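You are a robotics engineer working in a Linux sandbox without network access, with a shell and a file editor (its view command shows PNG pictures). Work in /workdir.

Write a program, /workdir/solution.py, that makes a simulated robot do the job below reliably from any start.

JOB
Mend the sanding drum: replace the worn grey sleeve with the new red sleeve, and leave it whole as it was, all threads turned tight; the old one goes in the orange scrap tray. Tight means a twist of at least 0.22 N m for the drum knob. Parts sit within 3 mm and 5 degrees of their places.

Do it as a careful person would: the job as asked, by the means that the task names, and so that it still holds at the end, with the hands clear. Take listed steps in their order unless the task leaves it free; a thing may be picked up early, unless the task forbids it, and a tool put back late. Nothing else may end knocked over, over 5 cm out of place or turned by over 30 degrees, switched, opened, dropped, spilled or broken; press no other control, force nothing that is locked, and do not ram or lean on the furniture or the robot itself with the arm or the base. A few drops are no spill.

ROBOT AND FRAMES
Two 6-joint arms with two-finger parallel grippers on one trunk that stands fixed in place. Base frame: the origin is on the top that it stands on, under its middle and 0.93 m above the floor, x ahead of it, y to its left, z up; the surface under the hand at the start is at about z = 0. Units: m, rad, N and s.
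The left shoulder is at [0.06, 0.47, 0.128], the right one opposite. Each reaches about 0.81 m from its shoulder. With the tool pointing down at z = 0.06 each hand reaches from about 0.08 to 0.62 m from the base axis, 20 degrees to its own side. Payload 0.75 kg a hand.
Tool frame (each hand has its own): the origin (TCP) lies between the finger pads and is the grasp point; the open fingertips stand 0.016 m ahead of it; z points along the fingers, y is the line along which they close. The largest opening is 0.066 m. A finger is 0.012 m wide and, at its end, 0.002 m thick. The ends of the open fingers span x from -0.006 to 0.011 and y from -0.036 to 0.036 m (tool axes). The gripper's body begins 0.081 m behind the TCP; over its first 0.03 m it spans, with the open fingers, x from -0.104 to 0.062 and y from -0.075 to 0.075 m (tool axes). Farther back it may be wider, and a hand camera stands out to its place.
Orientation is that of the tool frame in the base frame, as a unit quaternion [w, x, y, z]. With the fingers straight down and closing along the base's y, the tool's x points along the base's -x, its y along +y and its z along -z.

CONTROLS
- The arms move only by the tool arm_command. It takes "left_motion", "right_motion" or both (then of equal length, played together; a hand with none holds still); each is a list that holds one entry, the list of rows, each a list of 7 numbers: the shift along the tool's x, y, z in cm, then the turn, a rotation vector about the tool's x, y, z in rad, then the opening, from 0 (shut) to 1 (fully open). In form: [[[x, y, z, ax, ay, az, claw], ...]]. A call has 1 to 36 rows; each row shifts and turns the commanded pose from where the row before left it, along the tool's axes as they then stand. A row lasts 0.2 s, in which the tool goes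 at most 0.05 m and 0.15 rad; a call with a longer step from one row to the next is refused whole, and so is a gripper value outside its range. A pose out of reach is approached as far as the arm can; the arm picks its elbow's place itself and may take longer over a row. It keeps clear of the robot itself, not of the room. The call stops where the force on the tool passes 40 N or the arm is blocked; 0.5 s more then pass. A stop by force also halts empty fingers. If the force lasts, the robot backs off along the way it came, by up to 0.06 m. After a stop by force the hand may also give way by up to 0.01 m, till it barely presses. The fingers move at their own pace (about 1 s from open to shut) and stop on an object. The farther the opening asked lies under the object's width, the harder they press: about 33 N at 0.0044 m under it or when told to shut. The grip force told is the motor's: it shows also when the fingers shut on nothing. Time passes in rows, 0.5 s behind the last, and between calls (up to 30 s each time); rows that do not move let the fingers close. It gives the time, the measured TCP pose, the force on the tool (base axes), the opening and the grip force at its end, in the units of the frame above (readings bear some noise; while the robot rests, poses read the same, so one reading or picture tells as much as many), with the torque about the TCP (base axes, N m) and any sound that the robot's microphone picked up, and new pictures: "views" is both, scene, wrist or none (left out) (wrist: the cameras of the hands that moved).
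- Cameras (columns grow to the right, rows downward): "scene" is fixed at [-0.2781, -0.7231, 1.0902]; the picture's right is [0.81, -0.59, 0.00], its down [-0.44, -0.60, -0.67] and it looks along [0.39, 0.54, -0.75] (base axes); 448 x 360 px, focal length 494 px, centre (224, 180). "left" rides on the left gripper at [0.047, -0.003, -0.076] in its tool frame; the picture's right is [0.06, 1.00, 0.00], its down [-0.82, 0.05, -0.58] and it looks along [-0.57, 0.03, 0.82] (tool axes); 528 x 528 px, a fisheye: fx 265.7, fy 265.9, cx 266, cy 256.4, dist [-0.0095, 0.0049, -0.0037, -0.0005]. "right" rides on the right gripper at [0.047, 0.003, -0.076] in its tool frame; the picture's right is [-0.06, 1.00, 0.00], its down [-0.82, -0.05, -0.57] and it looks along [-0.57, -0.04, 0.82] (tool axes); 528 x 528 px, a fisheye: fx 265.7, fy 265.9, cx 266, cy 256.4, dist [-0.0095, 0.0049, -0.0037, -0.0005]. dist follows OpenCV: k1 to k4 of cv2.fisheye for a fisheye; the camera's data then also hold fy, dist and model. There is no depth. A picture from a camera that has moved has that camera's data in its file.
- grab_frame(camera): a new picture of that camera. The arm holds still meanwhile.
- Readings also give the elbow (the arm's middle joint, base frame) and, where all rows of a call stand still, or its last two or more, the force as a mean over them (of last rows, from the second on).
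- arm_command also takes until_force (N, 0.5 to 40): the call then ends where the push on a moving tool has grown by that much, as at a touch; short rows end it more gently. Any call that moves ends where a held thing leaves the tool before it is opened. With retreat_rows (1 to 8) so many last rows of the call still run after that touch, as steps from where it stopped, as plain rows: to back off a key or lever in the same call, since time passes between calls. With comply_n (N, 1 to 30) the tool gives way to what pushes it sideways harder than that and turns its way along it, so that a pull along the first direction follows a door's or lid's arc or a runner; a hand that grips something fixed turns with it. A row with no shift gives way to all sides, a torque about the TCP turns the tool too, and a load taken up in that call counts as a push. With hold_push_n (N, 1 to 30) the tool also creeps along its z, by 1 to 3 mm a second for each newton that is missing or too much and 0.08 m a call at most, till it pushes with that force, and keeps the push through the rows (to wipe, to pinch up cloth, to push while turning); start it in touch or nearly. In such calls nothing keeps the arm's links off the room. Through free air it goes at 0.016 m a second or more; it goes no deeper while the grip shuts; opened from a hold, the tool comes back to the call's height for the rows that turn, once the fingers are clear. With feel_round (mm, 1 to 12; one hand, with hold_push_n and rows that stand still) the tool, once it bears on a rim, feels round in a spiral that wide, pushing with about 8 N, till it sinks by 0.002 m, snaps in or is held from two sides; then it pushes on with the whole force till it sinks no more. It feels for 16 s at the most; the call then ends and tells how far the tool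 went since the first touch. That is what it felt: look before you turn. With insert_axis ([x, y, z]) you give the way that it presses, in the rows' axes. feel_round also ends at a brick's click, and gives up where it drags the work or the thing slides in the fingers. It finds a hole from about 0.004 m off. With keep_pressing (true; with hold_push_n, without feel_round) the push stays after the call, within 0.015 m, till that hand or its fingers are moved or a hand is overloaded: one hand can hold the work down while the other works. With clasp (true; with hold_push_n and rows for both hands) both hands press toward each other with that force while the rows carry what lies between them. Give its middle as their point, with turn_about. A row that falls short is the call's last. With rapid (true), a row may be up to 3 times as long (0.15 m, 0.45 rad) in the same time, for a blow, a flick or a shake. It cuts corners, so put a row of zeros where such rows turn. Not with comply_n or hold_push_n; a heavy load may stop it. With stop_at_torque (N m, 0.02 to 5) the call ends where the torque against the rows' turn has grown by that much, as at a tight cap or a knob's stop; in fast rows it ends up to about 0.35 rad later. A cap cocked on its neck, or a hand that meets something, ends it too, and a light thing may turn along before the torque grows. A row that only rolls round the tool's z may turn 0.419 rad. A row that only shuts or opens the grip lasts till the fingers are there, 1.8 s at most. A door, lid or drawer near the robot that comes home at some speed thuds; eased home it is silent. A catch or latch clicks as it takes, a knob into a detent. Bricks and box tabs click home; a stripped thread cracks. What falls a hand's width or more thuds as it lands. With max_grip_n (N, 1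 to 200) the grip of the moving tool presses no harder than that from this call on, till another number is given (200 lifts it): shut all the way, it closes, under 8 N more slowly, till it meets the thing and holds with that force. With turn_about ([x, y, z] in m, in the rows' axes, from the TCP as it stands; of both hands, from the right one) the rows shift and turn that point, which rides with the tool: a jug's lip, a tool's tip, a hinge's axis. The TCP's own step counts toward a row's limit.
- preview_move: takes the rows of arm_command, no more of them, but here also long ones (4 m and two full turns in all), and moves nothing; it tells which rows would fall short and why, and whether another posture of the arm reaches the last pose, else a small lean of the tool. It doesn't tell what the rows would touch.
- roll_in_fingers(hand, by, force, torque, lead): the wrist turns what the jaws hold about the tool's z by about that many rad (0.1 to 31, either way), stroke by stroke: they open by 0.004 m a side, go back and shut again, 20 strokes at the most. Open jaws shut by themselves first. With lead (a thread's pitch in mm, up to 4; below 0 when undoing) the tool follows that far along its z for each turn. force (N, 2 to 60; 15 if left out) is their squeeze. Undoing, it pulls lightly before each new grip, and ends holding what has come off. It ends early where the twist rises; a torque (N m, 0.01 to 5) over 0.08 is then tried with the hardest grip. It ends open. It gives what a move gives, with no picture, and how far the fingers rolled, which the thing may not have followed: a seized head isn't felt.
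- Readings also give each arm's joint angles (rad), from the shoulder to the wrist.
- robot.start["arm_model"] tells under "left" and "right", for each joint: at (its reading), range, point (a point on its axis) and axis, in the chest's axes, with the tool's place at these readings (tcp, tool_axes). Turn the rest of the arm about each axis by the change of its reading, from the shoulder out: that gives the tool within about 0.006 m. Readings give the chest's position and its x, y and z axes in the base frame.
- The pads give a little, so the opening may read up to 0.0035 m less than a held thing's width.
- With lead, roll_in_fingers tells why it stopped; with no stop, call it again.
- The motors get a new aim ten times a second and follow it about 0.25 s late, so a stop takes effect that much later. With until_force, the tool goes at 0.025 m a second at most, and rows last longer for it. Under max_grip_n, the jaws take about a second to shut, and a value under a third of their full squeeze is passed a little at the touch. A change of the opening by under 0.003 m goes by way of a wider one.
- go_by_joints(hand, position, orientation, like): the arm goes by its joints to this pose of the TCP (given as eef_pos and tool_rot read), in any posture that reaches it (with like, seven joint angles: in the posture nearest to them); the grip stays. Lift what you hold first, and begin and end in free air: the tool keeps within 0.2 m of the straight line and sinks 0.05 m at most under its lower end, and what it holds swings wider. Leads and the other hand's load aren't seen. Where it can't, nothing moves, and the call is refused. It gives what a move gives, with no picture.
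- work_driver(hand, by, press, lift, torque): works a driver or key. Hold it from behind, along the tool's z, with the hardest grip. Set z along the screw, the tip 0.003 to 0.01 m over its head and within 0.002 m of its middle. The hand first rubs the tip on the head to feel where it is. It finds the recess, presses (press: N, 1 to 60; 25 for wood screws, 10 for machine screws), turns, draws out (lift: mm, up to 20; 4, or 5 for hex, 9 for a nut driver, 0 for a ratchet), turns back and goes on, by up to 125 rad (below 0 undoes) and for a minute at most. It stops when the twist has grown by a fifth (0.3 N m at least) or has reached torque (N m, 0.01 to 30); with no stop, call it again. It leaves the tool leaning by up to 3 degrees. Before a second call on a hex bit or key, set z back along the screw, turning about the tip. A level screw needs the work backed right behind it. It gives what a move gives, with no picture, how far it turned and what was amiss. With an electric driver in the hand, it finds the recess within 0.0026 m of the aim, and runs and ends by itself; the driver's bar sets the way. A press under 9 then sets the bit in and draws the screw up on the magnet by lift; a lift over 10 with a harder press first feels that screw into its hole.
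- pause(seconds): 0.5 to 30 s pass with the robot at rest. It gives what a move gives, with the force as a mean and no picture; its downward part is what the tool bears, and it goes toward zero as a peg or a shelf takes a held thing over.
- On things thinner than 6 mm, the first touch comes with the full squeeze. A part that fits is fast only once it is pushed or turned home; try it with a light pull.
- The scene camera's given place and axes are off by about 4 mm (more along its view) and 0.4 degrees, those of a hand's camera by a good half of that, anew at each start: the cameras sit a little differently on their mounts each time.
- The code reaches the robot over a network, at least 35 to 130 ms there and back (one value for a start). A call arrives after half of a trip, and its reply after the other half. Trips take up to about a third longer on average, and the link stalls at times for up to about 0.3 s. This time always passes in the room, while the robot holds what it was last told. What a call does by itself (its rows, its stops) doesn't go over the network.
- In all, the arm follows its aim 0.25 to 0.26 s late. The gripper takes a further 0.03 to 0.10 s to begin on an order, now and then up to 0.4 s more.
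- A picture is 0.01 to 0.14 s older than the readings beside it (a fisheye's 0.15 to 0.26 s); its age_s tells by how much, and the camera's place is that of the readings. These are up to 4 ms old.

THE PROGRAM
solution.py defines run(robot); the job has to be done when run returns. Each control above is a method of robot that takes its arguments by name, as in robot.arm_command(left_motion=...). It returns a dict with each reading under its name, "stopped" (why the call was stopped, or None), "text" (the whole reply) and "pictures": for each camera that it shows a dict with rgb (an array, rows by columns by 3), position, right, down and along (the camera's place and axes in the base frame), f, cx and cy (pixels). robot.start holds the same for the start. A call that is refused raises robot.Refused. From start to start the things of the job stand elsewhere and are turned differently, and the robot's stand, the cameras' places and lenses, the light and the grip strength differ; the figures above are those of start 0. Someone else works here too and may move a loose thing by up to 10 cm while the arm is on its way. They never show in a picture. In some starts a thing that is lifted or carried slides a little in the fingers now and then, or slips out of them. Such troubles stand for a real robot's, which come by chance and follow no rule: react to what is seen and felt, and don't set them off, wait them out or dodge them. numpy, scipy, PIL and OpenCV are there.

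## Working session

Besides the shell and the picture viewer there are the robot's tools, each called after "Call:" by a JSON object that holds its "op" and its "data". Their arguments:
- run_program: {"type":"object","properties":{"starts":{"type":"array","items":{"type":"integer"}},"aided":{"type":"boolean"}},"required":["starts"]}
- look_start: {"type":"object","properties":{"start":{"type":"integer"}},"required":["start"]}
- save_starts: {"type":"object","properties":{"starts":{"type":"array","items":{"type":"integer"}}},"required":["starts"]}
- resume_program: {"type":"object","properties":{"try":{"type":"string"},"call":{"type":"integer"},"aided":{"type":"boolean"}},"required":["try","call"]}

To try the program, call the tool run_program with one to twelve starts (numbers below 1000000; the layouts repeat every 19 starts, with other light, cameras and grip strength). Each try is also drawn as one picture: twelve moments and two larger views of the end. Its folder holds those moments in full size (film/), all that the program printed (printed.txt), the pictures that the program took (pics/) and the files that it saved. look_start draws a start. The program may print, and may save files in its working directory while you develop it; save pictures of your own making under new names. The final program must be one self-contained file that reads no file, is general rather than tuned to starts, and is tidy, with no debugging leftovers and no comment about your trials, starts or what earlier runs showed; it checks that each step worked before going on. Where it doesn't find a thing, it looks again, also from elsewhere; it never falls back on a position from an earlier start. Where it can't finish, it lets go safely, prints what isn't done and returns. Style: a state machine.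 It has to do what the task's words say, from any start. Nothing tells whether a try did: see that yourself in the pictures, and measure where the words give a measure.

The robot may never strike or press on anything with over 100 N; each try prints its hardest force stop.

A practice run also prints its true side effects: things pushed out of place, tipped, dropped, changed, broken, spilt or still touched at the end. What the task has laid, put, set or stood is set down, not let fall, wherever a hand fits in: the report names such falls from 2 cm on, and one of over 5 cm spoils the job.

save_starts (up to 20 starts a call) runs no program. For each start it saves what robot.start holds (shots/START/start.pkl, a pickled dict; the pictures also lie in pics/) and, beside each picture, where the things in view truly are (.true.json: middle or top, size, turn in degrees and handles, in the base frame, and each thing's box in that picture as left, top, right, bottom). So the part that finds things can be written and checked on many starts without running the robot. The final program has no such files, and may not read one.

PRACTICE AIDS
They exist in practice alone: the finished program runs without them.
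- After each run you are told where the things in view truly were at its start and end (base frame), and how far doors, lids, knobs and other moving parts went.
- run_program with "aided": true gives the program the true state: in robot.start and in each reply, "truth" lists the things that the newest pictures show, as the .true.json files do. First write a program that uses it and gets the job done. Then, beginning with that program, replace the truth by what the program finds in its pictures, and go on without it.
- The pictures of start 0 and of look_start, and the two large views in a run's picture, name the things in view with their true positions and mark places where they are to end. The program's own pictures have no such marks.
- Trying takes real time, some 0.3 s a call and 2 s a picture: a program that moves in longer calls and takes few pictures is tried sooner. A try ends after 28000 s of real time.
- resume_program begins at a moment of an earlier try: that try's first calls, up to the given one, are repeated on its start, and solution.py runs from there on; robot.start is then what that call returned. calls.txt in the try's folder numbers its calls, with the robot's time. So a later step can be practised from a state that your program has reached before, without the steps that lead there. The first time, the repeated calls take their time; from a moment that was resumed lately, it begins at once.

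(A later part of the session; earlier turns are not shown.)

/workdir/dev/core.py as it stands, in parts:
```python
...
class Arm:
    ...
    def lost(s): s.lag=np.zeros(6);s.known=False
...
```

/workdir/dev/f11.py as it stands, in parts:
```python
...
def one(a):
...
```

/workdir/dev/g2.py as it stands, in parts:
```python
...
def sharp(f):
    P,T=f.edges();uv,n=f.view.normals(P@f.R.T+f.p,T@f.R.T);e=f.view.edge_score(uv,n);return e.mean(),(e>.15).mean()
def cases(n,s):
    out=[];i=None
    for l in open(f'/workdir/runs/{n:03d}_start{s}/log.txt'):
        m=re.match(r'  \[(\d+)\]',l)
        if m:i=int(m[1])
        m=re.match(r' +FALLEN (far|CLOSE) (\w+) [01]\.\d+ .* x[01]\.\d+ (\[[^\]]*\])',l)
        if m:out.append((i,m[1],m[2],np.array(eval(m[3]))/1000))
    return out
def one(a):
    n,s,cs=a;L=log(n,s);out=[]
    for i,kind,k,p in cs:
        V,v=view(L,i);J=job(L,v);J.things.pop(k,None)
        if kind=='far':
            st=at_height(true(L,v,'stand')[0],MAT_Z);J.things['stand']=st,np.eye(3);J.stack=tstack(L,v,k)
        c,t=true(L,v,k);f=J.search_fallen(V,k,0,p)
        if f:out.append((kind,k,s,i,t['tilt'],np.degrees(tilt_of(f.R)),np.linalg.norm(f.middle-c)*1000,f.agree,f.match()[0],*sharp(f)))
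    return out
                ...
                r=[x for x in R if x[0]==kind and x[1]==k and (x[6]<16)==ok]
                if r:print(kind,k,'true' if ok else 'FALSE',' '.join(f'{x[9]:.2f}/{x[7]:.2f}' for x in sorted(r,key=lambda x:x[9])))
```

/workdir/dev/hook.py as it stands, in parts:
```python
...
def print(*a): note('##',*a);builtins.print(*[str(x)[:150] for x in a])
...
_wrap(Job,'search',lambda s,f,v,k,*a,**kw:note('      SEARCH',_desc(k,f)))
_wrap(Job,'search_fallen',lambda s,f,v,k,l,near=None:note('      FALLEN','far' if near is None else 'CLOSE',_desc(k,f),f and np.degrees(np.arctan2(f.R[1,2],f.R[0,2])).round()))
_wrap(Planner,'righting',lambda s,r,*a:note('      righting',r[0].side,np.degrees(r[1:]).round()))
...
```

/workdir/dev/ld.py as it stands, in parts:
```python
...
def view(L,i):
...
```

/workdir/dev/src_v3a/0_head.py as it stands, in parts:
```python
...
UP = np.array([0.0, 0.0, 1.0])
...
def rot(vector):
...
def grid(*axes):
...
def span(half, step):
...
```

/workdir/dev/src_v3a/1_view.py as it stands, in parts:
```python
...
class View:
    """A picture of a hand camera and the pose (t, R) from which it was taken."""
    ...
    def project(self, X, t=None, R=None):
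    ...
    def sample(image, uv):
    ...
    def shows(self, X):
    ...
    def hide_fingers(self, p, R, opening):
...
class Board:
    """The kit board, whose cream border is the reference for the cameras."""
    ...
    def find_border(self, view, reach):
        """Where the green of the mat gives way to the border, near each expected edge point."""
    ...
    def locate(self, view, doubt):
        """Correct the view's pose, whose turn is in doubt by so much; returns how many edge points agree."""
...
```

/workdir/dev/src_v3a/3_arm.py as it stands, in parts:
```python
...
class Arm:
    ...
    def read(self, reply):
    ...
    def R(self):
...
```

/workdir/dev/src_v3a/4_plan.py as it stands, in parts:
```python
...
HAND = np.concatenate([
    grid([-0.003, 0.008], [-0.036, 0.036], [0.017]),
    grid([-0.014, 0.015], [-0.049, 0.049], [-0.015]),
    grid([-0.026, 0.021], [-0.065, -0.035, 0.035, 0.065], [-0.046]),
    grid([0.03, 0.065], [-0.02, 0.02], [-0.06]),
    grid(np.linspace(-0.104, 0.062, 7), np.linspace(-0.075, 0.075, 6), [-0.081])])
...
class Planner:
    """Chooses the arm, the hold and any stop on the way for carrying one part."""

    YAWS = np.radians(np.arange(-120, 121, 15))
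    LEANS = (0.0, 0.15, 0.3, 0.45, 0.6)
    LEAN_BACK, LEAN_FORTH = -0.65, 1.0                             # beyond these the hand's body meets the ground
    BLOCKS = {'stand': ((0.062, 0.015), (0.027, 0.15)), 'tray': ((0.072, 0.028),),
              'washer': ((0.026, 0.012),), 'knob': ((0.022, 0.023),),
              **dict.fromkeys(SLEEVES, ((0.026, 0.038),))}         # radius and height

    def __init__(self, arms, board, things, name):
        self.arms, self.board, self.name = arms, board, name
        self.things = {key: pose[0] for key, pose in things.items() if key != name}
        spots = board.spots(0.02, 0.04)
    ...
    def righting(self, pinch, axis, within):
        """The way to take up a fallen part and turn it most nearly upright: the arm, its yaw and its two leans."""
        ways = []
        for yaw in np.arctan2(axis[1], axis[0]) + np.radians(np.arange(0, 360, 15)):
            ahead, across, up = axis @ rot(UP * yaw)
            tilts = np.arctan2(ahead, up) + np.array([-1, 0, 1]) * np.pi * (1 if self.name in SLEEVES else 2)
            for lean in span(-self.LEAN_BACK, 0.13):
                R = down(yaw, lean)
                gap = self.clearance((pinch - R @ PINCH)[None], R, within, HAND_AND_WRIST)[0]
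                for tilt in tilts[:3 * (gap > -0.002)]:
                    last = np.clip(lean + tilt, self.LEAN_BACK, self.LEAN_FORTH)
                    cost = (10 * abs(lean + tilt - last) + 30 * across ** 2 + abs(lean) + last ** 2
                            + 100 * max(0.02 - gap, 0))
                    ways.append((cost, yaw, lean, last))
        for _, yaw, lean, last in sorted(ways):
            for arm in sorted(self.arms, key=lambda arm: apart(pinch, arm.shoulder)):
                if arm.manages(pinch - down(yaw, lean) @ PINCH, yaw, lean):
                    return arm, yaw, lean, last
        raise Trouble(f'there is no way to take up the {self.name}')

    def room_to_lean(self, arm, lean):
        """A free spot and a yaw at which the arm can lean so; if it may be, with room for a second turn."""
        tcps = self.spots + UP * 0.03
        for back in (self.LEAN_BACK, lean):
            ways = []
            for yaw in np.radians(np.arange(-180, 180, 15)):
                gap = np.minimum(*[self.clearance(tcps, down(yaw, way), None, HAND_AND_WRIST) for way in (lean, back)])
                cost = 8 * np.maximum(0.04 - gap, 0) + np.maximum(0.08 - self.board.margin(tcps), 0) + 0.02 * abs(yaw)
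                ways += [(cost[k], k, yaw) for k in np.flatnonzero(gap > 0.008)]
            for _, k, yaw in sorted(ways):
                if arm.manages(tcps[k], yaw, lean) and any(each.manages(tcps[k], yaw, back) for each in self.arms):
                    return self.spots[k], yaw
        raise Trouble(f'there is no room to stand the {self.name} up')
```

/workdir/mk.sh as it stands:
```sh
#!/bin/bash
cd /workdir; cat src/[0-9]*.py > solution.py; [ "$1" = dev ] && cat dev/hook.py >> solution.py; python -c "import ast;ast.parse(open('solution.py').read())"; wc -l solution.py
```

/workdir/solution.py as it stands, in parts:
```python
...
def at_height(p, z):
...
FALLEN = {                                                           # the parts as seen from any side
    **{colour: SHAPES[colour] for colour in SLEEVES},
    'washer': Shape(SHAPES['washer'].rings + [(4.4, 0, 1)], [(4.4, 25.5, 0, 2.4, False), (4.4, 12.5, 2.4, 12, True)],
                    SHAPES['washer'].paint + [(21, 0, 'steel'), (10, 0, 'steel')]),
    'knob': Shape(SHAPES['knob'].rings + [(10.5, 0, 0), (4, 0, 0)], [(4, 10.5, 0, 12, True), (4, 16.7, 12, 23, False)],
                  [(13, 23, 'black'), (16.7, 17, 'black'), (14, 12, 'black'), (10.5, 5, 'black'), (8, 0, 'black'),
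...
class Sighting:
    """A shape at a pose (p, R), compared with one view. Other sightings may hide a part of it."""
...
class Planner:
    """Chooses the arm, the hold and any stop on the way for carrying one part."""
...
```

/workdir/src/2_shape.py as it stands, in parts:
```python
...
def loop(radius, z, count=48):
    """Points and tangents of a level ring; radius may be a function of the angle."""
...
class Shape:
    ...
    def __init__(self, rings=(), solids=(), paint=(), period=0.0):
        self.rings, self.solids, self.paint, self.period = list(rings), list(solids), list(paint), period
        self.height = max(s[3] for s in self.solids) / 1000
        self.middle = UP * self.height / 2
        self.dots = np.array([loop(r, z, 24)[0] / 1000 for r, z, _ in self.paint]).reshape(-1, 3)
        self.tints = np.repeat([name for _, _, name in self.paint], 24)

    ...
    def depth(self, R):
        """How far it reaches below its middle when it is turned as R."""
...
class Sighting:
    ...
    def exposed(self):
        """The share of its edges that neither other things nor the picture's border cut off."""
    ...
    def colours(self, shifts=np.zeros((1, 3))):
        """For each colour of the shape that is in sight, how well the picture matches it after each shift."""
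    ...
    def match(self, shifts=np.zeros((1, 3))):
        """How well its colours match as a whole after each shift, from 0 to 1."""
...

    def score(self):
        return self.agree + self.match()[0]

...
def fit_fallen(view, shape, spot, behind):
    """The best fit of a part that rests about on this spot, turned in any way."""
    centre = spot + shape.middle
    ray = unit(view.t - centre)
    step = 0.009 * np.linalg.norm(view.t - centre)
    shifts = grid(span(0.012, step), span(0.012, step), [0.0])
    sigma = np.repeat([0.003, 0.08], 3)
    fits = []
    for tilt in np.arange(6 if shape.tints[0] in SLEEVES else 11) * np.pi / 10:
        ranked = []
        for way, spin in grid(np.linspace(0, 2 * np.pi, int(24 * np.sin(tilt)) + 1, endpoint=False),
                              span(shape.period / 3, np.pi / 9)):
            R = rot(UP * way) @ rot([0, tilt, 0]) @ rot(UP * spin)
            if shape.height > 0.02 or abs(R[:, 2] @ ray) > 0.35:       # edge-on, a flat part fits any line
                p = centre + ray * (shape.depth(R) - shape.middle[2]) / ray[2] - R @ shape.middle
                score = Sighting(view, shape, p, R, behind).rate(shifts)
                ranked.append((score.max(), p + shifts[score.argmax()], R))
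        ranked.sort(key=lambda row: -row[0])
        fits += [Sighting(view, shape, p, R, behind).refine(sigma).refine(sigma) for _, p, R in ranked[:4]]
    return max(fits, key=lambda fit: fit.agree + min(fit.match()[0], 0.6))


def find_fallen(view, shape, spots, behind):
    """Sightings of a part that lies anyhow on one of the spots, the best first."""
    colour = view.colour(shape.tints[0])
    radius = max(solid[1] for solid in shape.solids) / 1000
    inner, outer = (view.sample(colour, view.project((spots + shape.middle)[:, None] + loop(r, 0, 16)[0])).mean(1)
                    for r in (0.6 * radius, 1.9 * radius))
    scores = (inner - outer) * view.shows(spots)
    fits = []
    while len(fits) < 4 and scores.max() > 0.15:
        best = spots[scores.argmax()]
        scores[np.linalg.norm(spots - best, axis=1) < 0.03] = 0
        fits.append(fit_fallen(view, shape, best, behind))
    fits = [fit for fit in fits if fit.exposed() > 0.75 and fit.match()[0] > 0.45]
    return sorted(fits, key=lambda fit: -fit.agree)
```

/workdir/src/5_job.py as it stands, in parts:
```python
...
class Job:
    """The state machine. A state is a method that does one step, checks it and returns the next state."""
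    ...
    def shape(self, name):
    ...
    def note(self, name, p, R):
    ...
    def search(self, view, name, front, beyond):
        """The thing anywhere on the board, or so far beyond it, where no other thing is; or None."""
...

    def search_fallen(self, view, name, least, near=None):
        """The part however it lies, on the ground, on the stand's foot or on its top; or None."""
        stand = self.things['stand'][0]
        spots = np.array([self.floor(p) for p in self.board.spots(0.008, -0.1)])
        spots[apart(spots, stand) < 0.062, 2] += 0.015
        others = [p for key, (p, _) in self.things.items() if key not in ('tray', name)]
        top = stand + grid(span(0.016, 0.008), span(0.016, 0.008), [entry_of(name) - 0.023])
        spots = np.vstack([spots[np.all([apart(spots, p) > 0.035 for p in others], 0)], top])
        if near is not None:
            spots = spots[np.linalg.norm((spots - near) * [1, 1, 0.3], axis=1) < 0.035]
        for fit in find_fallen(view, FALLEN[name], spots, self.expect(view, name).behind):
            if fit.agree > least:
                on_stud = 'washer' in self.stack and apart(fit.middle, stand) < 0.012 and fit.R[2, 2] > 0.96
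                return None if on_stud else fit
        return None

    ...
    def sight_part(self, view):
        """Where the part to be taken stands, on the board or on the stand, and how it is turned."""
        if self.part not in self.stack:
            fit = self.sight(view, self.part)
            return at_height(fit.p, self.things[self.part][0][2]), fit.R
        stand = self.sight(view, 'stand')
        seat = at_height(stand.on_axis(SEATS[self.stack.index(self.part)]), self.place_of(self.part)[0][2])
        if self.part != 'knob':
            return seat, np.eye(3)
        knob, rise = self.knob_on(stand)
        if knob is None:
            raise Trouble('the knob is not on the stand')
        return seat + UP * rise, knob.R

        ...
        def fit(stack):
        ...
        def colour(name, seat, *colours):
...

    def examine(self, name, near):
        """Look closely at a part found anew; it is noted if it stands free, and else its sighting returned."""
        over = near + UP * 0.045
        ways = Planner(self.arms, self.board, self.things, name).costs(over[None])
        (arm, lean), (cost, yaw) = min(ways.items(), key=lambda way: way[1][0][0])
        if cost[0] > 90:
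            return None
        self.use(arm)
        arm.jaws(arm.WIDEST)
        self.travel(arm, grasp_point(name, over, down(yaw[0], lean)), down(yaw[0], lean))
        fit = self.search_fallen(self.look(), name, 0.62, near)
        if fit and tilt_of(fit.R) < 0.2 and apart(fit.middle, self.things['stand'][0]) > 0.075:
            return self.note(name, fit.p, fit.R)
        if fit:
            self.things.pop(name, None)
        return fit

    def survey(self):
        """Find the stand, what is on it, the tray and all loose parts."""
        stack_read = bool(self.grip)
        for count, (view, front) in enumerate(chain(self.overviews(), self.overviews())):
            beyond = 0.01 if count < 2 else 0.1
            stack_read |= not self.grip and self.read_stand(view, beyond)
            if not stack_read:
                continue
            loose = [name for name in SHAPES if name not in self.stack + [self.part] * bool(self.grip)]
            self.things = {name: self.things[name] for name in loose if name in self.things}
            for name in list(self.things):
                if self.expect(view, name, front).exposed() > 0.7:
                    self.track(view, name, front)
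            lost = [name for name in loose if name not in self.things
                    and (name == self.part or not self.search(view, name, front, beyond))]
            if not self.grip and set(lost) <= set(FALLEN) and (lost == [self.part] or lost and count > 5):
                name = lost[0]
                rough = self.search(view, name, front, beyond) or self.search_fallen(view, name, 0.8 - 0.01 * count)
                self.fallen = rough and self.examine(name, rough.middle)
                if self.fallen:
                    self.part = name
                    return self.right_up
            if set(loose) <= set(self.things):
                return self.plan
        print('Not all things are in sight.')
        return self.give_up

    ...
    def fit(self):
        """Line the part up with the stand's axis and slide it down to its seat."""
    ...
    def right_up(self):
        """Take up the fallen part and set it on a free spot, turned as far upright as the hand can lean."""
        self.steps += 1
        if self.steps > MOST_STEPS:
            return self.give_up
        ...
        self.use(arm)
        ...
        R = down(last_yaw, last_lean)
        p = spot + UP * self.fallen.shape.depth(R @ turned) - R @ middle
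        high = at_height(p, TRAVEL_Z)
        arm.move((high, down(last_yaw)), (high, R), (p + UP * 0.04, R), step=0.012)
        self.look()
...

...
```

```bash
cd /workdir/dev && python - <<'E'
s=open('g2.py').read()
s=s.replace("*sharp(f)))","*sharp(f),f.p,f.R,contrast(f)))").replace("def cases(","""def contrast(f):
    k=f.shape.tints[0];ins=f.colours().get(k,[np.nan])[0]
    r=np.hypot(max(s[1] for s in f.shape.solids)/1000,f.shape.height/2)
    ring=f.middle+loop(1.15*r,0,32)[0]@f.view.R.T
    ring=ring[f.view.shows(ring)]
    return ins,f.view.sample(f.view.colour(k),f.view.project(ring)).mean()
def cases(""").replace("f'{x[9]:.2f}/{x[7]:.2f}' for x in sorted(r,key=lambda x:x[9])","f'{x[-1][0]:.2f}/{x[-1][1]:.2f}' for x in sorted(r,key=lambda x:np.nan_to_num(x[-1][0]-x[-1][1]))")
open('g2.py','w').write(s)
E
timeout 575 python g2.py; python - <<'E'
import pickle
for x in pickle.load(open('/workdir/dev/g2.pkl','rb')):
    if x[6]>16:print(x[:5],round(x[5]),round(x[6]),x[11].round(3))
E
```

```text
CLOSE knob true 0.58/0.15 0.63/0.18 0.61/0.15 0.72/0.26 0.69/0.18 0.72/0.21 0.81/0.29 0.74/0.22 0.73/0.19 0.79/0.24 0.67/0.10 0.77/0.19 0.82/0.23 0.76/0.16 0.86/0.27 0.84/0.24 0.80/0.20 0.84/0.24 0.77/0.16 0.81/0.20 0.76/0.14 0.85/0.22 0.77/0.13 0.84/0.18 0.85/0.19 0.84/0.17 0.79/0.12 0.85/0.16 0.83/0.13 0.83/0.13 0.85/0.15
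CLOSE knob FALSE 0.34/0.27 0.36/0.27
CLOSE washer true 0.71/0.23 0.76/0.25 0.79/0.19 0.84/0.24 0.80/0.16 0.68/0.04 0.87/0.23 0.92/0.23 0.87/0.18 0.92/0.20 0.94/0.21 0.93/0.20 0.94/0.20 0.95/0.20 0.95/0.19
CLOSE grey true 0.56/0.14 0.51/0.04 0.67/0.05 0.89/0.05
CLOSE grey FALSE 0.68/0.61 0.62/0.32
CLOSE red true 0.54/0.00 0.64/0.00 0.75/0.00 0.79/0.00
CLOSE red FALSE 0.59/0.16
CLOSE yellow true 0.52/0.00 0.64/0.00 0.64/0.00 0.69/0.00 0.75/0.00 0.82/0.00
far knob true 0.38/0.27 0.58/0.40 0.57/0.37 0.58/0.35 0.66/0.41 0.60/0.34 0.81/0.52 0.59/0.29 0.54/0.24 0.67/0.31 0.63/0.27 0.58/0.22 0.60/0.24 0.59/0.22 0.63/0.25 0.64/0.26 0.60/0.19 0.64/0.23 0.60/0.15 0.67/0.11 0.74/0.18 0.85/0.24 0.92/0.20 0.91/0.19
far knob FALSE 0.26/0.14 0.21/0.08 0.38/0.23 0.34/0.17 0.37/0.20
far washer true 0.49/0.22 0.57/0.10 0.75/0.24 0.75/0.23 0.76/0.23 0.76/0.23 0.78/0.25 0.60/0.06 0.75/0.21
far washer FALSE 0.53/0.13 0.70/0.27
far grey true 0.56/0.12 0.59/0.01 0.74/0.09
far grey FALSE 0.64/0.47 0.65/0.41 0.64/0.30
far red true 0.65/0.07 0.60/0.03 0.68/0.01
far yellow true 0.58/0.00 0.70/0.00 0.72/0.00 0.79/0.06 0.74/0.00 0.77/0.01
far yellow FALSE 0.82/0.26 0.85/0.05
('far', 'yellow', 2, 38, 35) 91 141 [ 0.468 -0.076  0.023]
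('far', 'yellow', 2, 42, 34) 86 84 [ 0.411 -0.041  0.05 ]
('far', 'grey', 2, 67, 0) 61 480 [0.514 0.193 0.031]
('CLOSE', 'grey', 2, 68, 0) 58 469 [0.523 0.175 0.029]
('far', 'knob', 2, 189, 90) 87 241 [ 0.431 -0.075  0.03 ]
('CLOSE', 'knob', 2, 190, 90) 108 248 [ 0.429 -0.058  0.035]
('far', 'knob', 2, 197, 90) 91 237 [ 0.417 -0.053  0.029]
('CLOSE', 'knob', 2, 198, 90) 109 248 [ 0.43  -0.057  0.034]
('far', 'knob', 5, 25, 90) 55 160 [ 0.418 -0.005  0.019]
('far', 'knob', 5, 28, 90) 42 482 [ 0.644 -0.21   0.005]
('far', 'knob', 5, 29, 90) 91 488 [ 0.43  -0.362  0.024]
('far', 'grey', 5, 74, 180) 50 271 [ 0.522 -0.135  0.021]
('CLOSE', 'grey', 5, 75, 180) 58 281 [ 0.527 -0.15   0.025]
('far', 'grey', 0, 70, 0) 48 281 [0.447 0.002 0.02 ]
('far', 'washer', 0, 120, 0) 84 264 [ 0.034 -0.012  0.024]
('far', 'washer', 16, 57, 80) 52 250 [0.569 0.001 0.014]
('CLOSE', 'red', 7, 35, 90) 97 19 [0.351 0.284 0.042]
```

```bash
cd /workdir && python - <<'E'
p='src/2_shape.py';s=open(p).read()
s=s.replace('''    def score(self):
''','''    def contrast(self):
        """How much more of the telling colour there is on it than round it."""
        name = self.shape.tints[0]
        ring = self.middle + loop(1.15 * np.hypot(self.shape.radius, self.shape.height / 2), 0)[0] @ self.view.R.T
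        around = self.view.sample(self.view.colour(name), self.view.project(ring)) * self.view.shows(ring)
        return self.colours().get(name, [0.0])[0] - around.mean()

    def score(self):
''')
s=s.replace('''        self.height = max(s[3] for s in self.solids) / 1000
''','''        self.radius, self.height = np.max(self.solids, 0)[[1, 3]] / 1000
''')
s=s.replace('''    step = 0.009 * np.linalg.norm(view.t - centre)
    shifts = grid(span(0.012, step), span(0.012, step), [0.0])
''','''    distance = np.linalg.norm(view.t - centre)
    shifts = grid(span(0.012, 0.009 * distance), span(0.012, 0.009 * distance), [0.0])
''')
s=s.replace("if shape.height > 0.02 or abs(R[:, 2] @ ray) > 0.35:       # edge-on, a flat part fits any line","if shape.height > 0.06 * distance or abs(R[:, 2] @ ray) > 0.35:     # a thin line would fit anywhere")
s=s.replace('''    radius = max(solid[1] for solid in shape.solids) / 1000
''','').replace("for r in (0.6 * radius, 1.9 * radius))","for r in (0.6 * shape.radius, 1.9 * shape.radius))")
s=s.replace('''    fits = [fit for fit in fits if fit.exposed() > 0.75 and fit.match()[0] > 0.45]
    return sorted(fits, key=lambda fit: -fit.agree)''','''    return sorted([fit for fit in fits if fit.exposed() > 0.75], key=lambda fit: -fit.agree)''')
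open(p,'w').write(s)

p='src/4_plan.py';s=open(p).read()
s=s.replace("LEAN_BACK, LEAN_FORTH = -0.65, 1.0 ","LEAN_BACK, LEAN_FORTH = -0.75, 1.18")
s=s.replace("span(-self.LEAN_BACK, 0.13)","span(-self.LEAN_BACK, 0.125)")
s=s.replace("30 * across ** 2 + abs(lean) + last ** 2\n","30 * across ** 2 + 1.5 * lean ** 2 + last ** 2\n")
s=s.replace("for back in (self.LEAN_BACK, lean):","for back in (-0.6, lean):")
open(p,'w').write(s)

p='src/5_job.py';s=open(p).read()
s=s.replace("def search_fallen(self, view, name, least, near=None):","def search_fallen(self, view, name, near=None):")
s=s.replace('''        if near is not None:
            spots = spots[np.linalg.norm((spots - near) * [1, 1, 0.3], axis=1) < 0.035]
''','''        agree, contrast = 0.75, 0.18
        if near is not None:
            agree, contrast = 0.62, 0.36
            spots = spots[np.linalg.norm((spots - near) * [1, 1, 0.3], axis=1) < 0.035]
''').replace("            if fit.agree > least:\n","            if fit.agree > agree and fit.contrast() > contrast:\n")
s=s.replace("name, 0.62, near)","name, near)")
s=s.replace('''(lost == [self.part] or lost and count > 5):
                name = lost[0]
                rough = self.search(view, name, front, beyond) or self.search_fallen(view, name, 0.8 - 0.01 * count)
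''','''(lost == [self.part] or lost and count > 5):
                name = lost[0]
                rough = self.search(view, name, front, beyond) or count > 2 and self.search_fallen(view, name)
''')
s=s.replace('''        p = spot + UP * self.fallen.shape.depth(R @ turned) - R @ middle
''','''        p = spot + UP * self.fallen.shape.depth(R @ turned) - R @ middle
        p[2] = max(p[2], spot[2] + 0.004 - (HAND @ R[2]).min())
''')
open(p,'w').write(s)
p='dev/hook.py';s=open(p).read()
s=s.replace("lambda s,f,v,k,l,near=None","lambda s,f,v,k,near=None")
open(p,'w').write(s)
E
grep -n "LEAN_BACK" src/*.py; sed -n 780,850p runs/029_start2/log.txt | cut -c1-200
```

```text
src/4_plan.py:41:    LEAN_BACK, LEAN_FORTH = -0.75, 1.18                            # beyond these the hand's body meets the ground
src/4_plan.py:116:            for lean in span(-self.LEAN_BACK, 0.125):
src/4_plan.py:120:                    last = np.clip(lean + tilt, self.LEAN_BACK, self.LEAN_FORTH)
  [149] t1413 r n 107 p [213.9, -8.4, 90.2] ax [24.1  0.9] yaw 1 off [4.7, -0.1, 5.1] [-1.3  0.5  0.4] o 0.0422 F [-0.6, -0.1, -4.0] elb 1.517
      sight washer 0.92 {'steel': 0.9} x1.00 [216.1, -10.6, 9.5] tilt 0 err [1.7, 0.7, -1.5] T[0.215, -0.015, 0.017] 156.0 tilt 0
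== plan washer t=1413 real=1933
      leg washer right c0.8 lean 0.0 [0. 0.] stand
== fetch washer t=1413 real=1934
      jaws 0.042 0.0422 p [214.0, -7.9, 91.8]
  [150] t1418 r n 208 p [219.2, -14.8, 209.6] ax [-0.6 -0.2] yaw 0 off [2.0, -0.1, 2.5] [-1.3  0.6  0.3] o 0.0422 F [-4.8, -10.4, -4.5] elb 1.023
      sight stand 0.79 {'blue': 0.87, 'red': 0.74, 'yellow': 0.88} x1.00 [373.2, -24.2, 11.9] tilt 0 err [-0.1, -0.1, 0.4] T[0.374, -0.027, 0.079] -107.0 tilt 0
      sight washer 0.93 {'steel': 0.91} x1.00 [214.8, -10.8, 7.2] tilt 0 err [0.5, 0.6, -3.8] T[0.215, -0.015, 0.017] 156.0 tilt 0
  [151] t1421 r n 102 p [216.5, -21.3, 52.4] ax [-1.2  0.3] yaw 0 off [-7.8, -2.2, 7.6] [0.1 0.9 0.8] o 0.0422 F [1.9, 0.9, 3.7] elb 1.431
      sight washer 0.94 {'steel': 0.85} x0.94 [213.5, -21.6, 14.2] tilt 0 err [-0.8, -10.2, 3.2] T[0.215, -0.015, 0.017] 156.0 tilt 0
## Trouble in fetch: the fingers do not get down round the washer
== recover washer t=1429 real=1957
      jaws 0.042 0.0426 p [215.6, -20.0, 36.9]
== survey washer t=1436 real=1964
  [152] t1439 r n 267 p [326.5, -166.7, 289.3] ax [0.7 0.2] yaw 0 off [1.2, 0.9, 2.6] [-1.   0.8  0.1] o 0.0422 F [-0.5, 0.9, -3.7] elb 1.169
      SEARCH stand 0.89 {'blue': 0.66} x1.00 [374.1, -23.6, 10.3] tilt 0 err [0.7, 0.1, -1.2] T[0.374, -0.027, 0.079] -107.0 tilt 0
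      on knob None rise None
      stack ['red', 'yellow']
      sight stand 0.83 {'blue': 0.69, 'red': 0.82, 'yellow': 0.77} x1.00 [374.2, -23.7, 10.8] tilt 1 err [0.8, 0.8, -0.7] T[0.374, -0.027, 0.079] -107.0 tilt 0
      sight tray 0.93 {'orange': 0.4, 'not orange': 0.75} x1.00 [255.2, -233.9, 12.6] tilt 0 err [-0.6, 0.6, 1.6] T[0.257, -0.238, 0.025] -97.0 tilt 0
      sight grey 0.67 {'warm tan': 0.81, 'shaded orange': 0.52} x1.00 [272.7, -211.5, 14.3] tilt 0 err [-0.1, -0.8, -0.7] T[0.274, -0.214, 0.034] -103.0 tilt 0
      sight washer 0.87 {'steel': 0.6} x1.00 [214.0, -8.4, 9.0] tilt 0 err [-0.4, 2.0, -2.0] T[0.215, -0.014, 0.017] 156.0 tilt 0
      sight knob 0.92 {'black': 0.82, 'brass': 0.38} x1.00 [338.7, -185.0, 10.8] tilt 0 err [-0.2, -0.3, -0.7] T[0.34, -0.188, 0.023] 106.0 tilt 0
== plan washer t=1439 real=1971
      leg washer right c1.0 lean 0.0 [0. 0.] stand
== fetch washer t=1439 real=1971
      jaws 0.042 0.0422 p [326.9, -166.7, 291.6]
  [153] t1447 r n 204 p [219.8, -7.9, 211.4] ax [ 0.8 -0.4] yaw 0 off [1.8, -0.5, 2.7] [-1.2  0.4  0.3] o 0.0422 F [-2.6, -9.6, -2.7] elb 0.97
      sight stand 0.76 {'blue': 0.85, 'red': 0.74, 'yellow': 0.86} x1.00 [373.2, -24.5, 11.5] tilt 0 err [0.1, -0.3, 0.0] T[0.374, -0.027, 0.079] -107.0 tilt 0
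      sight washer 0.95 {'steel': 0.93} x1.00 [214.9, -10.7, 7.2] tilt 0 err [0.6, -0.3, -3.8] T[0.215, -0.014, 0.017] 156.0 tilt 0
  [154] t1450 r n 102 p [213.5, -18.9, 49.7] ax [-1.  -0.5] yaw 0 off [-4.4, -1.2, 6.0] [-0.2  0.9  1. ] o 0.0422 F [0.6, 1.4, 2.6] elb 1.429
      sight washer 0.96 {'steel': 0.85} x0.91 [214.1, -17.6, 13.1] tilt 0 err [-0.2, -7.3, 2.1] T[0.215, -0.014, 0.017] 156.0 tilt 0
      jaws 0 0.0231 p [216.7, -17.3, 35.2]
== lift washer t=1460 real=1996
  [155] t1462 r n 80 p [214.7, -20.0, 38.6] ax [-0.6 -0.6] yaw 0 off [-4.3, -0.8, 5.5] [-0.1  0.8  1. ] o 0.0231 F [-0.1, -2.0, -4.0] elb 1.443
      held washer 0.99 {'steel': 0.79} x0.72 [211.7, -20.3, 17.7] tilt 2 err [-0.5, -6.8, 2.7] T[0.213, -0.017, 0.021] 156.0 tilt 1 in tool [2.7, -0.2, 20.9]
  [156] t1463 r n 84 p [216.7, -17.5, 45.2] ax [-0.  -0.2] yaw 0 off [-3.9, -1.2, 5.1] [-0.3  0.6  1. ] o 0.0231 F [-0.5, 1.0, -4.3] elb 1.429
      held washer 0.97 {'steel': 0.76} x0.72 [213.9, -17.7, 24.4] tilt 1 err [-0.4, -7.3, 2.4] T[0.215, -0.014, 0.028] 156.0 tilt 1 in tool [2.8, -0.2, 20.8]
== deliver washer t=1463 real=2004
   SOUND heard: thud
## DROP washer 12 34 [216.7, -17.0, 205.4]
## LANDED [0.216, -0.014, 0.017] 0 stand [0.374, -0.027, 0.079]
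## Trouble in deliver: the right arm stopped: the held thing left the tool
== recover washer t=1471 real=2012
      jaws 0.042 0.0416 p [216.8, -16.5, 205.1]
== survey washer t=1474 real=2014
  [157] t1476 r n 220 p [323.4, -165.0, 281.0] ax [-0.4 -1.3] yaw -1 off [1.4, 0.8, 2.7] [-1.   0.8  0.2] o 0.0416 F [-0.4, 0.6, -4.5] elb 1.18
      SEARCH stand 0.91 {'blue': 0.66} x0.92 [374.1, -23.9, 11.4] tilt 0 err [0.8, -0.2, -0.1] T[0.374, -0.027, 0.079] -107.0 tilt 0
      on knob None rise None
      stack ['red', 'yellow']
      sight stand 0.84 {'blue': 0.69, 'red': 0.82, 'yellow': 0.77} x0.98 [374.1, -23.6, 11.0] tilt 1 err [0.6, 0.8, -0.5] T[0.374, -0.027, 0.079] -107.0 tilt 0
      sight tray 0.95 {'orange': 0.42, 'not orange': 0.75} x1.00 [255.2, -233.5, 12.6] tilt 0 err [-0.5, 1.0, 1.6] T[0.257, -0.238, 0.025] -97.0 tilt 0
      sight grey 0.71 {'warm tan': 0.84, 'shaded orange': 0.58} x1.00 [272.5, -210.9, 14.8] tilt 0 err [-0.3, -0.4, -0.2] T[0.274, -0.214, 0.034] -103.0 tilt 0
      sight knob 0.96 {'black': 0.8, 'brass': 0.43} x1.00 [338.4, -184.9, 11.2] tilt 0 err [-0.5, -0.2, -0.3] T[0.34, -0.188, 0.023] 106.0 tilt 0
      SEARCH washer 0.82 {'steel': 0.6} x1.00 [214.9, -8.2, 8.9] tilt 0 err [-0.5, 2.2, -2.1] T[0.216, -0.014, 0.017] 161.0 tilt 0
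      jaws 0.066 0.0657 p [331.3, 450.8, 226.2]
  [158] t1490 l n 149 p [223.8, -7.0, 73.0] ax [1. 1.] yaw 0 off [-0.2, -0.6, -0.8] [ 1.6 -1.1 -0.5] o 0.0657 F [0.1, -3.2, 3.6] elb 1.203
      FALLEN CLOSE washer 0.88 {'steel': 0.87} x1.00 [215.4, -10.7, 10.7] tilt 1 err [0.1, -0.3, -0.3] T[0.216, -0.014, 0.017] 161.0 tilt 0 30.0
== plan washer t=1490 real=2046
      leg washer right c1.0 lean 0.0 [0. 0.] stand
== fetch washer t=1503 real=2054
      jaws 0.042 0.0416 p [327.1, -449.6, 232.3]
  [159] t1509 r n 199 p [219.8, -10.9, 199.8] ax [ 0.3 -2.1] yaw 0 off [2.3, -0.1, 2.6] [-1.2  0.6  0.4] o 0.0416 F [-3.6, -11.0, -5.2] elb 1.002
      sight stand 0.78 {'blue': 0.84, 'red': 0.73, 'yellow': 0.86} x1.00 [373.3, -23.9, 11.6] tilt 0 err [0.1, 0.3, 0.1] T[0.374, -0.027, 0.079] -107.0 tilt 0
      sight washer 0.95 {'steel': 0.91} x1.00 [216.0, -10.1, 7.0] tilt 0 err [0.6, 0.3, -4.0] T[0.216, -0.014, 0.017] 161.0 tilt 0
  [160] t1512 r n 104 p [216.9, -20.9, 54.2] ax [-1.9  0.3] yaw 1 off [-11.6, -3.4, 9.4] [0.2 1.1 0.9] o 0.0416 F [-0.8, 0.1, 0.4] elb 1.41
      sight washer 0.93 {'steel': 0.83} x0.95 [214.0, -25.0, 16.3] tilt 0 err [-1.3, -14.6, 5.3] T[0.216, -0.014, 0.017] 161.0 tilt 0
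## Trouble in fetch: the fingers do not get down round the washer
== recover washer t=1521 real=2078
      jaws 0.042 0.0428 p [216.6, -23.4, 38.7]
```

```bash
cd /workdir/dev && cat > g3.py <<'E'
from f3 import *
L=log(29,2);B=Board(*L['b']);ims=[]
for i in(151,160):
    V,v=view(L,i);P,seen,n=B.find_border(V,3);im=V.rgb[...,::-1].astype(np.uint8).copy()
    for u in V.project(B.edge):cv2.circle(im,tuple(u.round().astype(int).tolist()),0,(0,0,255),-1)
    for u in seen:cv2.circle(im,tuple(u.round().astype(int).tolist()),1,(0,255,0),-1)
    ims.append(im[:440])
cv2.imwrite('z.png',np.hstack(ims))
E
python g3.py
```

```text
(no output)
```

View /workdir/dev/z.png

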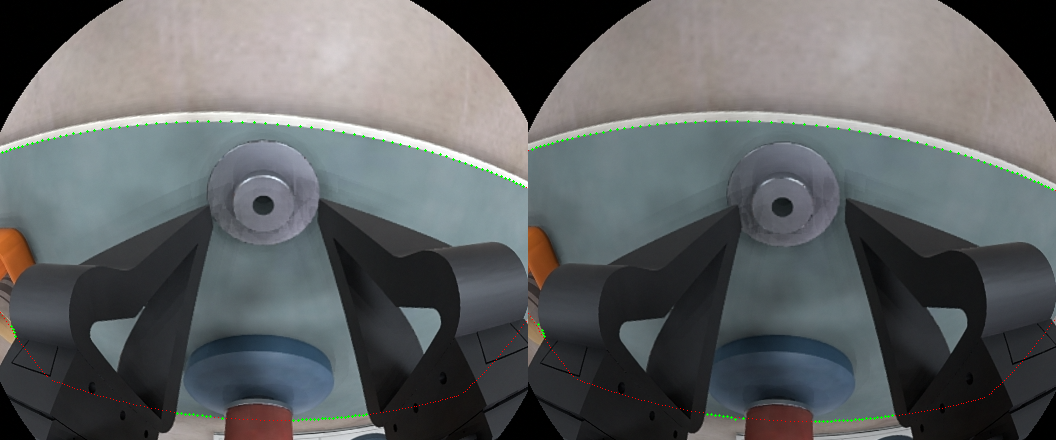

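```bash
cd /workdir/dev && cat > g4.py <<'E'
from f3 import *
import re
def one(a):
    n,s=a;L=log(n,s);B=Board(*L['b']);out=[];errs={};i=None
    for l in open(f'/workdir/runs/{n:03d}_start{s}/log.txt'):
        m=re.match(r'  \[(\d+)\]',l)
        if m:i=int(m[1])
        m=re.match(r' +(sight|held) \w+ .* err (\[[^\]]*\])',l)
        if m and i not in errs:errs[i]=np.array(eval(m[2]))
    for i,v in enumerate(L['views']):
        if i not in errs:continue
        V,_=view(L,i);P,seen,nn=B.find_border(V,3)
        W=View(v['pic']);W.t,W.R=V.t,V.R;W.clear[:]=1;W.hide_fingers(v['p'],v['Rt'],v['open'])
        uv=V.project(P);hid=(W.sample(W.clear,uv)<.99)
        out.append((n,s,i,v['tag'],len(P),int(hid.sum()),errs[i],v['p'][2]))
    return out
if __name__=='__main__':
    C=[(int(d.split('/')[-1][:3]),d.split('start')[-1]) for d in sorted(glob.glob('/workdir/runs/026_*'))]+[(29,2),(29,5),(29,7)]
    R=sum(Pool(2).map(one,C,1),[])
    print(len(R),'with hidden',np.mean([r[5]>0 for r in R]))
    for lo,hi in((0,0),(1,2),(3,6),(7,99)):
        e=np.array([np.abs(r[6]) for r in R if lo<=r[5]<=hi and r[7]<.12]);print(lo,hi,len(e),np.percentile(e,[50,90,99],axis=0).round(1).tolist() if len(e) else '')
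    for r in sorted(R,key=lambda r:-abs(r[6][1]))[:30]:print(r[:6],r[6],round(r[7],3))
E
timeout 575 python g4.py
```

```text
1664 with hidden 0.9344951923076923
0 0 24 [[1.1, 1.0, 0.8], [2.1, 2.4, 2.4], [4.1, 7.4, 3.0]]
1 2 106 [[1.0, 1.0, 0.8], [2.6, 2.1, 2.0], [3.4, 3.4, 3.1]]
3 6 86 [[0.7, 0.8, 0.7], [1.6, 2.8, 2.0], [2.9, 10.9, 3.5]]
7 99 137 [[0.8, 0.8, 0.6], [3.1, 2.0, 1.7], [5.5, 8.5, 3.4]]
(29, 2, 160, 'fetch', 105, 5) [ -1.3 -14.6   5.3] 0.054
(29, 2, 151, 'fetch', 104, 6) [ -0.8 -10.2   3.2] 0.052
(29, 2, 166, 'fetch', 105, 6) [ -0.7 -10.    2.8] 0.051
(29, 2, 163, 'fetch', 104, 6) [-0.7 -9.3  3.2] 0.052
(29, 2, 168, 'lift', 84, 9) [-1.2 -9.1  3.3] 0.039
(26, '3027', 36, 'set_down', 93, 0) [-0.6  8.8  2.6] 0.063
(29, 2, 167, 'lift', 86, 8) [-1.2 -8.8  3.5] 0.039
(29, 2, 169, 'lift', 90, 13) [-0.4 -8.   0.1] 0.046
(29, 2, 154, 'fetch', 103, 6) [-0.2 -7.3  2.1] 0.05
(29, 2, 156, 'lift', 90, 13) [-0.4 -7.3  2.4] 0.045
(29, 2, 155, 'lift', 83, 8) [-0.5 -6.8  2.7] 0.039
(29, 2, 55, 'survey', 250, 5) [ 1.7 -4.4 -3.3] 0.289
(26, '3023', 48, 'set_down', 113, 3) [ 0.1 -3.7  0.5] 0.059
(26, '3029', 53, 'deliver', 73, 7) [1.9 3.7 1.4] 0.215
(26, '3031', 50, 'lift', 27, 2) [ 2.5 -3.6  1.1] 0.059
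(29, 7, 122, 'fit', 149, 11) [-0.   3.6  0.1] 0.159
(29, 2, 170, 'deliver', 157, 5) [ 0.6 -3.5  0.2] 0.22
(26, '3031', 49, 'fetch', 45, 1) [ 2.6 -3.4  0.3] 0.075
(29, 2, 107, 'set_down', 114, 4) [-0.5 -3.3  0.6] 0.059
(29, 2, 210, 'set_down', 94, 4) [-0.4 -3.3 -0.6] 0.051
(26, '3029', 54, 'fit', 19, 3) [1.9 3.2 1.9] 0.161
(26, '3030', 37, 'deliver', 89, 1) [-1.6  3.2  1.9] 0.221
(29, 7, 93, 'fetch', 64, 17) [ 1.1 -3.2  0.5] 0.078
(26, '3029', 67, 'fetch', 122, 8) [ 0.5 -3.1 -0.5] 0.204
(26, '3030', 35, 'fetch', 58, 13) [0.1 3.1 0.1] 0.11
(26, '3031', 61, 'deliver', 209, 2) [-1.1  3.1  1.9] 0.213
(26, '3032', 31, 'deliver', 99, 5) [ 2.8  3.1 -2.6] 0.214
(26, '3031', 62, 'fit', 159, 1) [0.1 3.  1.1] 0.173
(26, '3026', 36, 'fetch', 49, 8) [ 0.5  2.9 -0.1] 0.111
(26, '3028', 61, 'fit', 155, 3) [-0.4  2.9  0.2] 0.171
```

```bash
cd /workdir/dev && cat > g5.py <<'E'
from f3 import *
import re
fb=Board.find_border
def masked(self,view,reach):
    P,seen,n=fb(self,view,reach);g=view.sample(view.free,seen)>.99 if len(P) else np.zeros(0,bool);return P[g],seen[g],n[g]
def one(a):
    n,s=a;L=log(n,s);B=Board(*L['b']);out=[];errs={};i=None;rng=np.random.default_rng(0)
    for l in open(f'/workdir/runs/{n:03d}_start{s}/log.txt'):
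        m=re.match(r'  \[(\d+)\]',l)
        if m:i=int(m[1])
        m=re.match(r' +(sight|held) \w+ .* x[01]\.\d+ (\[[^\]]*\]) tilt \d+ err (\[[^\]]*\])',l)
        if m and i not in errs:errs[i]=np.array(eval(m[2]))/1000,np.array(eval(m[3]))/1000
    for i,v in enumerate(L['views']):
        if i not in errs:continue
        X,e=errs[i];V,_=view(L,i);C=(X-V.t)@V.R;t0=V.t-e*[0,1,0]+rng.normal(0,.0015,3);R0=rot(rng.normal(0,.008,3))@V.R
        W=View(v['pic']);W.t,W.R=V.t,V.R;W.clear[:]=1;W.hide_fingers(v['p'],v['Rt'],v['open']);V.free=W.clear;r=[]
        for f in(fb,masked):
            Board.find_border=f;V.t,V.R=t0,R0;k=B.locate(V,.024)
            if k<25:V.t,V.R=t0,R0
            r.append(np.r_[(V.t+V.R@C-(X-e))*1000,k])
        out.append((n,s,i,v['tag'],v['p'][2],np.array(r)))
    return out
if __name__=='__main__':
    C=[(int(d.split('/')[-1][:3]),d.split('start')[-1]) for d in sorted(glob.glob('/workdir/runs/026_*'))]+[(29,2),(29,5),(29,7)]
    R=sum(Pool(2).map(one,C,1),[]);pickle.dump(R,open('g5.pkl','wb'))
    for nm,sel in(('low',lambda z:z<.12),('high',lambda z:z>=.12)):
        E=np.array([r[5] for r in R if sel(r[4])])
        for k in(0,1):print(nm,k,len(E),np.percentile(np.abs(E[:,k,:3]),[50,90,99,100],axis=0).round(1).tolist(),'few',(E[:,k,3]<25).sum())
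    for r in sorted(R,key=lambda r:-np.abs(r[5][:,:3]).max())[:16]:print(r[:4],round(r[4],3),r[5].round(1).tolist())
E
timeout 575 python g5.py
```

```text
low 0 353 [[0.9, 0.8, 0.8], [2.8, 2.1, 2.5], [5.5, 7.5, 4.9], [6.9, 14.3, 12.6]] few 26
low 1 353 [[0.9, 0.8, 0.8], [2.8, 2.2, 2.4], [5.6, 3.9, 4.7], [7.0, 10.2, 5.1]] few 37
high 0 1311 [[0.5, 0.8, 0.7], [1.3, 1.7, 1.6], [2.8, 2.7, 3.3], [11.5, 4.2, 4.8]] few 11
high 1 1311 [[0.5, 0.8, 0.7], [1.3, 1.7, 1.6], [2.9, 2.8, 3.4], [11.5, 9.8, 4.9]] few 14
(29, 2, 160, 'fetch') 0.054 [[-1.6, -14.3, 12.6, 110.0], [0.8, 1.8, 5.0, 98.0]]
(26, '3023', 4, 'survey') 0.29 [[11.5, -1.3, 0.8, 245.0], [11.5, -1.3, 0.8, 238.0]]
(26, '3027', 60, 'lift') 0.06 [[-0.2, 1.4, -0.8, 83.0], [-0.2, 10.2, 1.4, 83.0]]
(26, '3023', 72, 'fit') 0.173 [[0.1, 1.6, 0.2, 78.0], [-5.9, 9.8, 0.2, 78.0]]
(29, 2, 163, 'fetch') 0.052 [[-1.0, -8.7, 6.8, 104.0], [0.1, -3.0, 3.7, 98.0]]
(29, 2, 151, 'fetch') 0.052 [[-0.8, -7.6, 8.0, 104.0], [0.8, 2.2, 2.9, 97.0]]
(29, 2, 214, 'lift') 0.061 [[-0.2, -7.9, 4.0, 109.0], [1.2, 1.7, -0.3, 96.0]]
(29, 2, 166, 'fetch') 0.051 [[-0.6, -7.4, 4.6, 104.0], [0.8, -0.1, 0.7, 96.0]]
(26, '3028', 58, 'fetch') 0.048 [[6.9, 1.1, -5.0, 43.0], [7.0, 1.0, -5.1, 36.0]]
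(29, 7, 126, 'fetch') 0.061 [[6.8, 0.4, -3.9, 66.0], [6.8, 0.4, -3.9, 53.0]]
(26, '3028', 59, 'lift') 0.049 [[6.1, -0.1, -3.6, 45.0], [6.1, -0.1, -3.6, 28.0]]
(26, '3033', 31, 'deliver') 0.214 [[6.0, 1.1, -2.1, 107.0], [6.0, 1.1, -2.1, 105.0]]
(26, '3032', 32, 'set_down') 0.049 [[5.7, 1.7, -2.2, 46.0], [5.8, 1.6, -2.4, 38.0]]
(29, 7, 127, 'lift') 0.053 [[5.3, 0.2, -2.0, 52.0], [5.4, 0.1, -2.1, 43.0]]
(26, '3033', 70, 'lift') 0.05 [[5.2, 0.9, -0.3, 43.0], [5.2, 0.8, -0.2, 36.0]]
(29, 2, 148, 'set_down') 0.055 [[-0.3, 1.3, 3.2, 86.0], [-1.4, 0.1, 5.0, 81.0]]
```

```bash
cd /workdir/dev && sed -i 's/V.free=W.clear;/V.free=V.clear;/' g5.py && timeout 575 python g5.py | head -12
```

```text
low 0 353 [[0.9, 0.8, 0.8], [2.8, 2.1, 2.5], [5.5, 7.5, 4.9], [6.9, 14.3, 12.6]] few 26
low 1 353 [[0.9, 0.8, 0.8], [2.8, 2.2, 2.5], [5.6, 3.9, 5.0], [7.1, 10.3, 6.1]] few 41
high 0 1311 [[0.5, 0.8, 0.7], [1.3, 1.7, 1.6], [2.8, 2.7, 3.3], [11.5, 4.2, 4.8]] few 11
high 1 1311 [[0.5, 0.7, 0.7], [1.3, 1.7, 1.6], [3.0, 2.9, 3.4], [11.5, 7.7, 4.6]] few 21
(29, 2, 160, 'fetch') 0.054 [[-1.6, -14.3, 12.6, 110.0], [0.8, 1.8, 5.0, 96.0]]
(26, '3023', 4, 'survey') 0.29 [[11.5, -1.3, 0.8, 245.0], [11.5, -1.3, 0.8, 238.0]]
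(26, '3027', 60, 'lift') 0.06 [[-0.2, 1.4, -0.8, 83.0], [-0.2, 10.3, 1.3, 81.0]]
(29, 2, 163, 'fetch') 0.052 [[-1.0, -8.7, 6.8, 104.0], [0.1, -3.0, 3.7, 95.0]]
(29, 2, 151, 'fetch') 0.052 [[-0.8, -7.6, 8.0, 104.0], [0.8, 2.2, 2.9, 94.0]]
(29, 2, 214, 'lift') 0.061 [[-0.2, -7.9, 4.0, 109.0], [1.2, 1.7, -0.3, 93.0]]
(26, '3023', 72, 'fit') 0.173 [[0.1, 1.6, 0.2, 78.0], [-4.1, 7.7, 0.5, 68.0]]
(29, 2, 166, 'fetch') 0.051 [[-0.6, -7.4, 4.6, 104.0], [0.8, -0.1, 0.7, 93.0]]
```

```bash
cd /workdir && python - <<'E'
p='src/5_job.py';s=open(p).read()
s=s.replace('''            return at_height(fit.p, self.things[self.part][0][2]), fit.R
''','''            return fit.p + UP * np.clip(self.things[self.part][0][2] - fit.p[2], -0.002, 0.002), fit.R
''')
open(p,'w').write(s)
E
cat > dev/drop3.py <<'E'

# ---- overturn test
_todo=['washer','knob','washer']
_plan=Job.plan;_ri=Planner.righting;_flip=[0]
def righting(self,pinch,axis,within):
    if _flip[0]:_flip[0]=0;axis=-axis
    return _ri(self,pinch,axis,within)
Planner.righting=righting
def plan(self):
    if self.grip or len(self.stack)>2:return _plan(self)
    note('## READY',{k:_T[k]['tilt'] for k in('knob','washer')},round(_now[0]))
    if not _todo:note('## test ends');return self.give_up
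    q=self.part=_todo.pop(0);p,R=self.things.pop(q);self.fallen=Sighting(None,FALLEN[q],p,R);_flip[0]=1;return self.right_up
plan.__name__='plan';Job.plan=plan
MOST_STEPS=16
def print(*a):note('##',*a)
E
./mk.sh dev && cat dev/drop3.py >> solution.py
```

```text
1838 solution.py
```

Call:
{"op": "run_program", "data": {"starts": [1,7], "aided": true}}

```text
start 1: the program ran to its end; ended at 541 s after 227 calls; force stops 0; side effects: none; picture: runs/030_start1/film.png
truly, at the start (base frame, m): sanding drum stand middle [0.221, -0.091, 0.079], turned -101.0 degrees; new red sleeve middle [0.211, 0.148, 0.03], turned -43.0 degrees; yellow sleeve middle [0.221, -0.091, 0.104], turned -101.0 degrees; flange washer middle [0.221, -0.091, 0.129], turned -101.0 degrees; drum knob middle [0.221, -0.091, 0.146], turned -101.0 degrees; worn grey sleeve middle [0.221, -0.091, 0.066], turned -101.0 degrees; scrap top [0.211, -0.271, 0.015], turned -97.0 degrees; long cardboard box middle [0.34, -0.68, 0.1], turned -178.0 degrees; orange scrap tray middle [0.211, -0.271, 0.025], turned -97.0 degrees
truly, at the end (base frame, m): sanding drum stand middle [0.22, -0.092, 0.079], turned -100.0 degrees; new red sleeve middle [0.211, 0.148, 0.03], turned -43.0 degrees; yellow sleeve middle [0.22, -0.092, 0.104], turned -100.0 degrees; flange washer middle [0.394, 0.278, 0.006], turned -41.0 degrees; drum knob middle [0.284, 0.054, 0.023], turned -15.0 degrees; worn grey sleeve middle [0.22, -0.092, 0.066], turned -100.0 degrees; scrap top [0.211, -0.271, 0.015], turned -97.0 degrees; long cardboard box middle [0.34, -0.68, 0.1], turned -178.0 degrees; orange scrap tray middle [0.211, -0.271, 0.025], turned -97.0 degrees; sanding drum kit board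 middle [0.289, -0.06, 0.006], turned -97.0 degrees

start 7: the program ran to its end; ended at 484 s after 203 calls; force stops 0; side effects: none; picture: runs/030_start7/film.png
truly, at the start (base frame, m): sanding drum stand middle [0.273, 0.013, 0.079], turned -82.0 degrees; new red sleeve middle [0.212, 0.158, 0.03], turned -149.0 degrees; yellow sleeve middle [0.273, 0.013, 0.104], turned -82.0 degrees; flange washer middle [0.273, 0.013, 0.129], turned -82.0 degrees; drum knob middle [0.273, 0.013, 0.146], turned -82.0 degrees; worn grey sleeve middle [0.273, 0.013, 0.066], turned -82.0 degrees; scrap top [0.264, -0.173, 0.015], turned -88.0 degrees; orange scrap tray middle [0.264, -0.173, 0.025], turned -88.0 degrees; sanding drum kit board middle [0.305, 0.049, 0.006], turned -88.0 degrees; sanding drum leaflet middle [0.614, -0.033, 0.133], turned -82.0 degrees
truly, at the end (base frame, m): sanding drum stand middle [0.273, 0.013, 0.079], turned -82.0 degrees; new red sleeve middle [0.212, 0.158, 0.03], turned -149.0 degrees; flange washer middle [0.397, 0.191, 0.017], turned -90.0 degrees; drum knob middle [0.201, 0.273, 0.023], turned -56.0 degrees; scrap top [0.264, -0.173, 0.015], turned -88.0 degrees; long cardboard box middle [0.34, -0.68, 0.1], turned -178.0 degrees; orange scrap tray middle [0.264, -0.173, 0.025], turned -88.0 degrees; spare bar lamp middle [0.128, 0.767, 0.011], turned -172.0 degrees
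```

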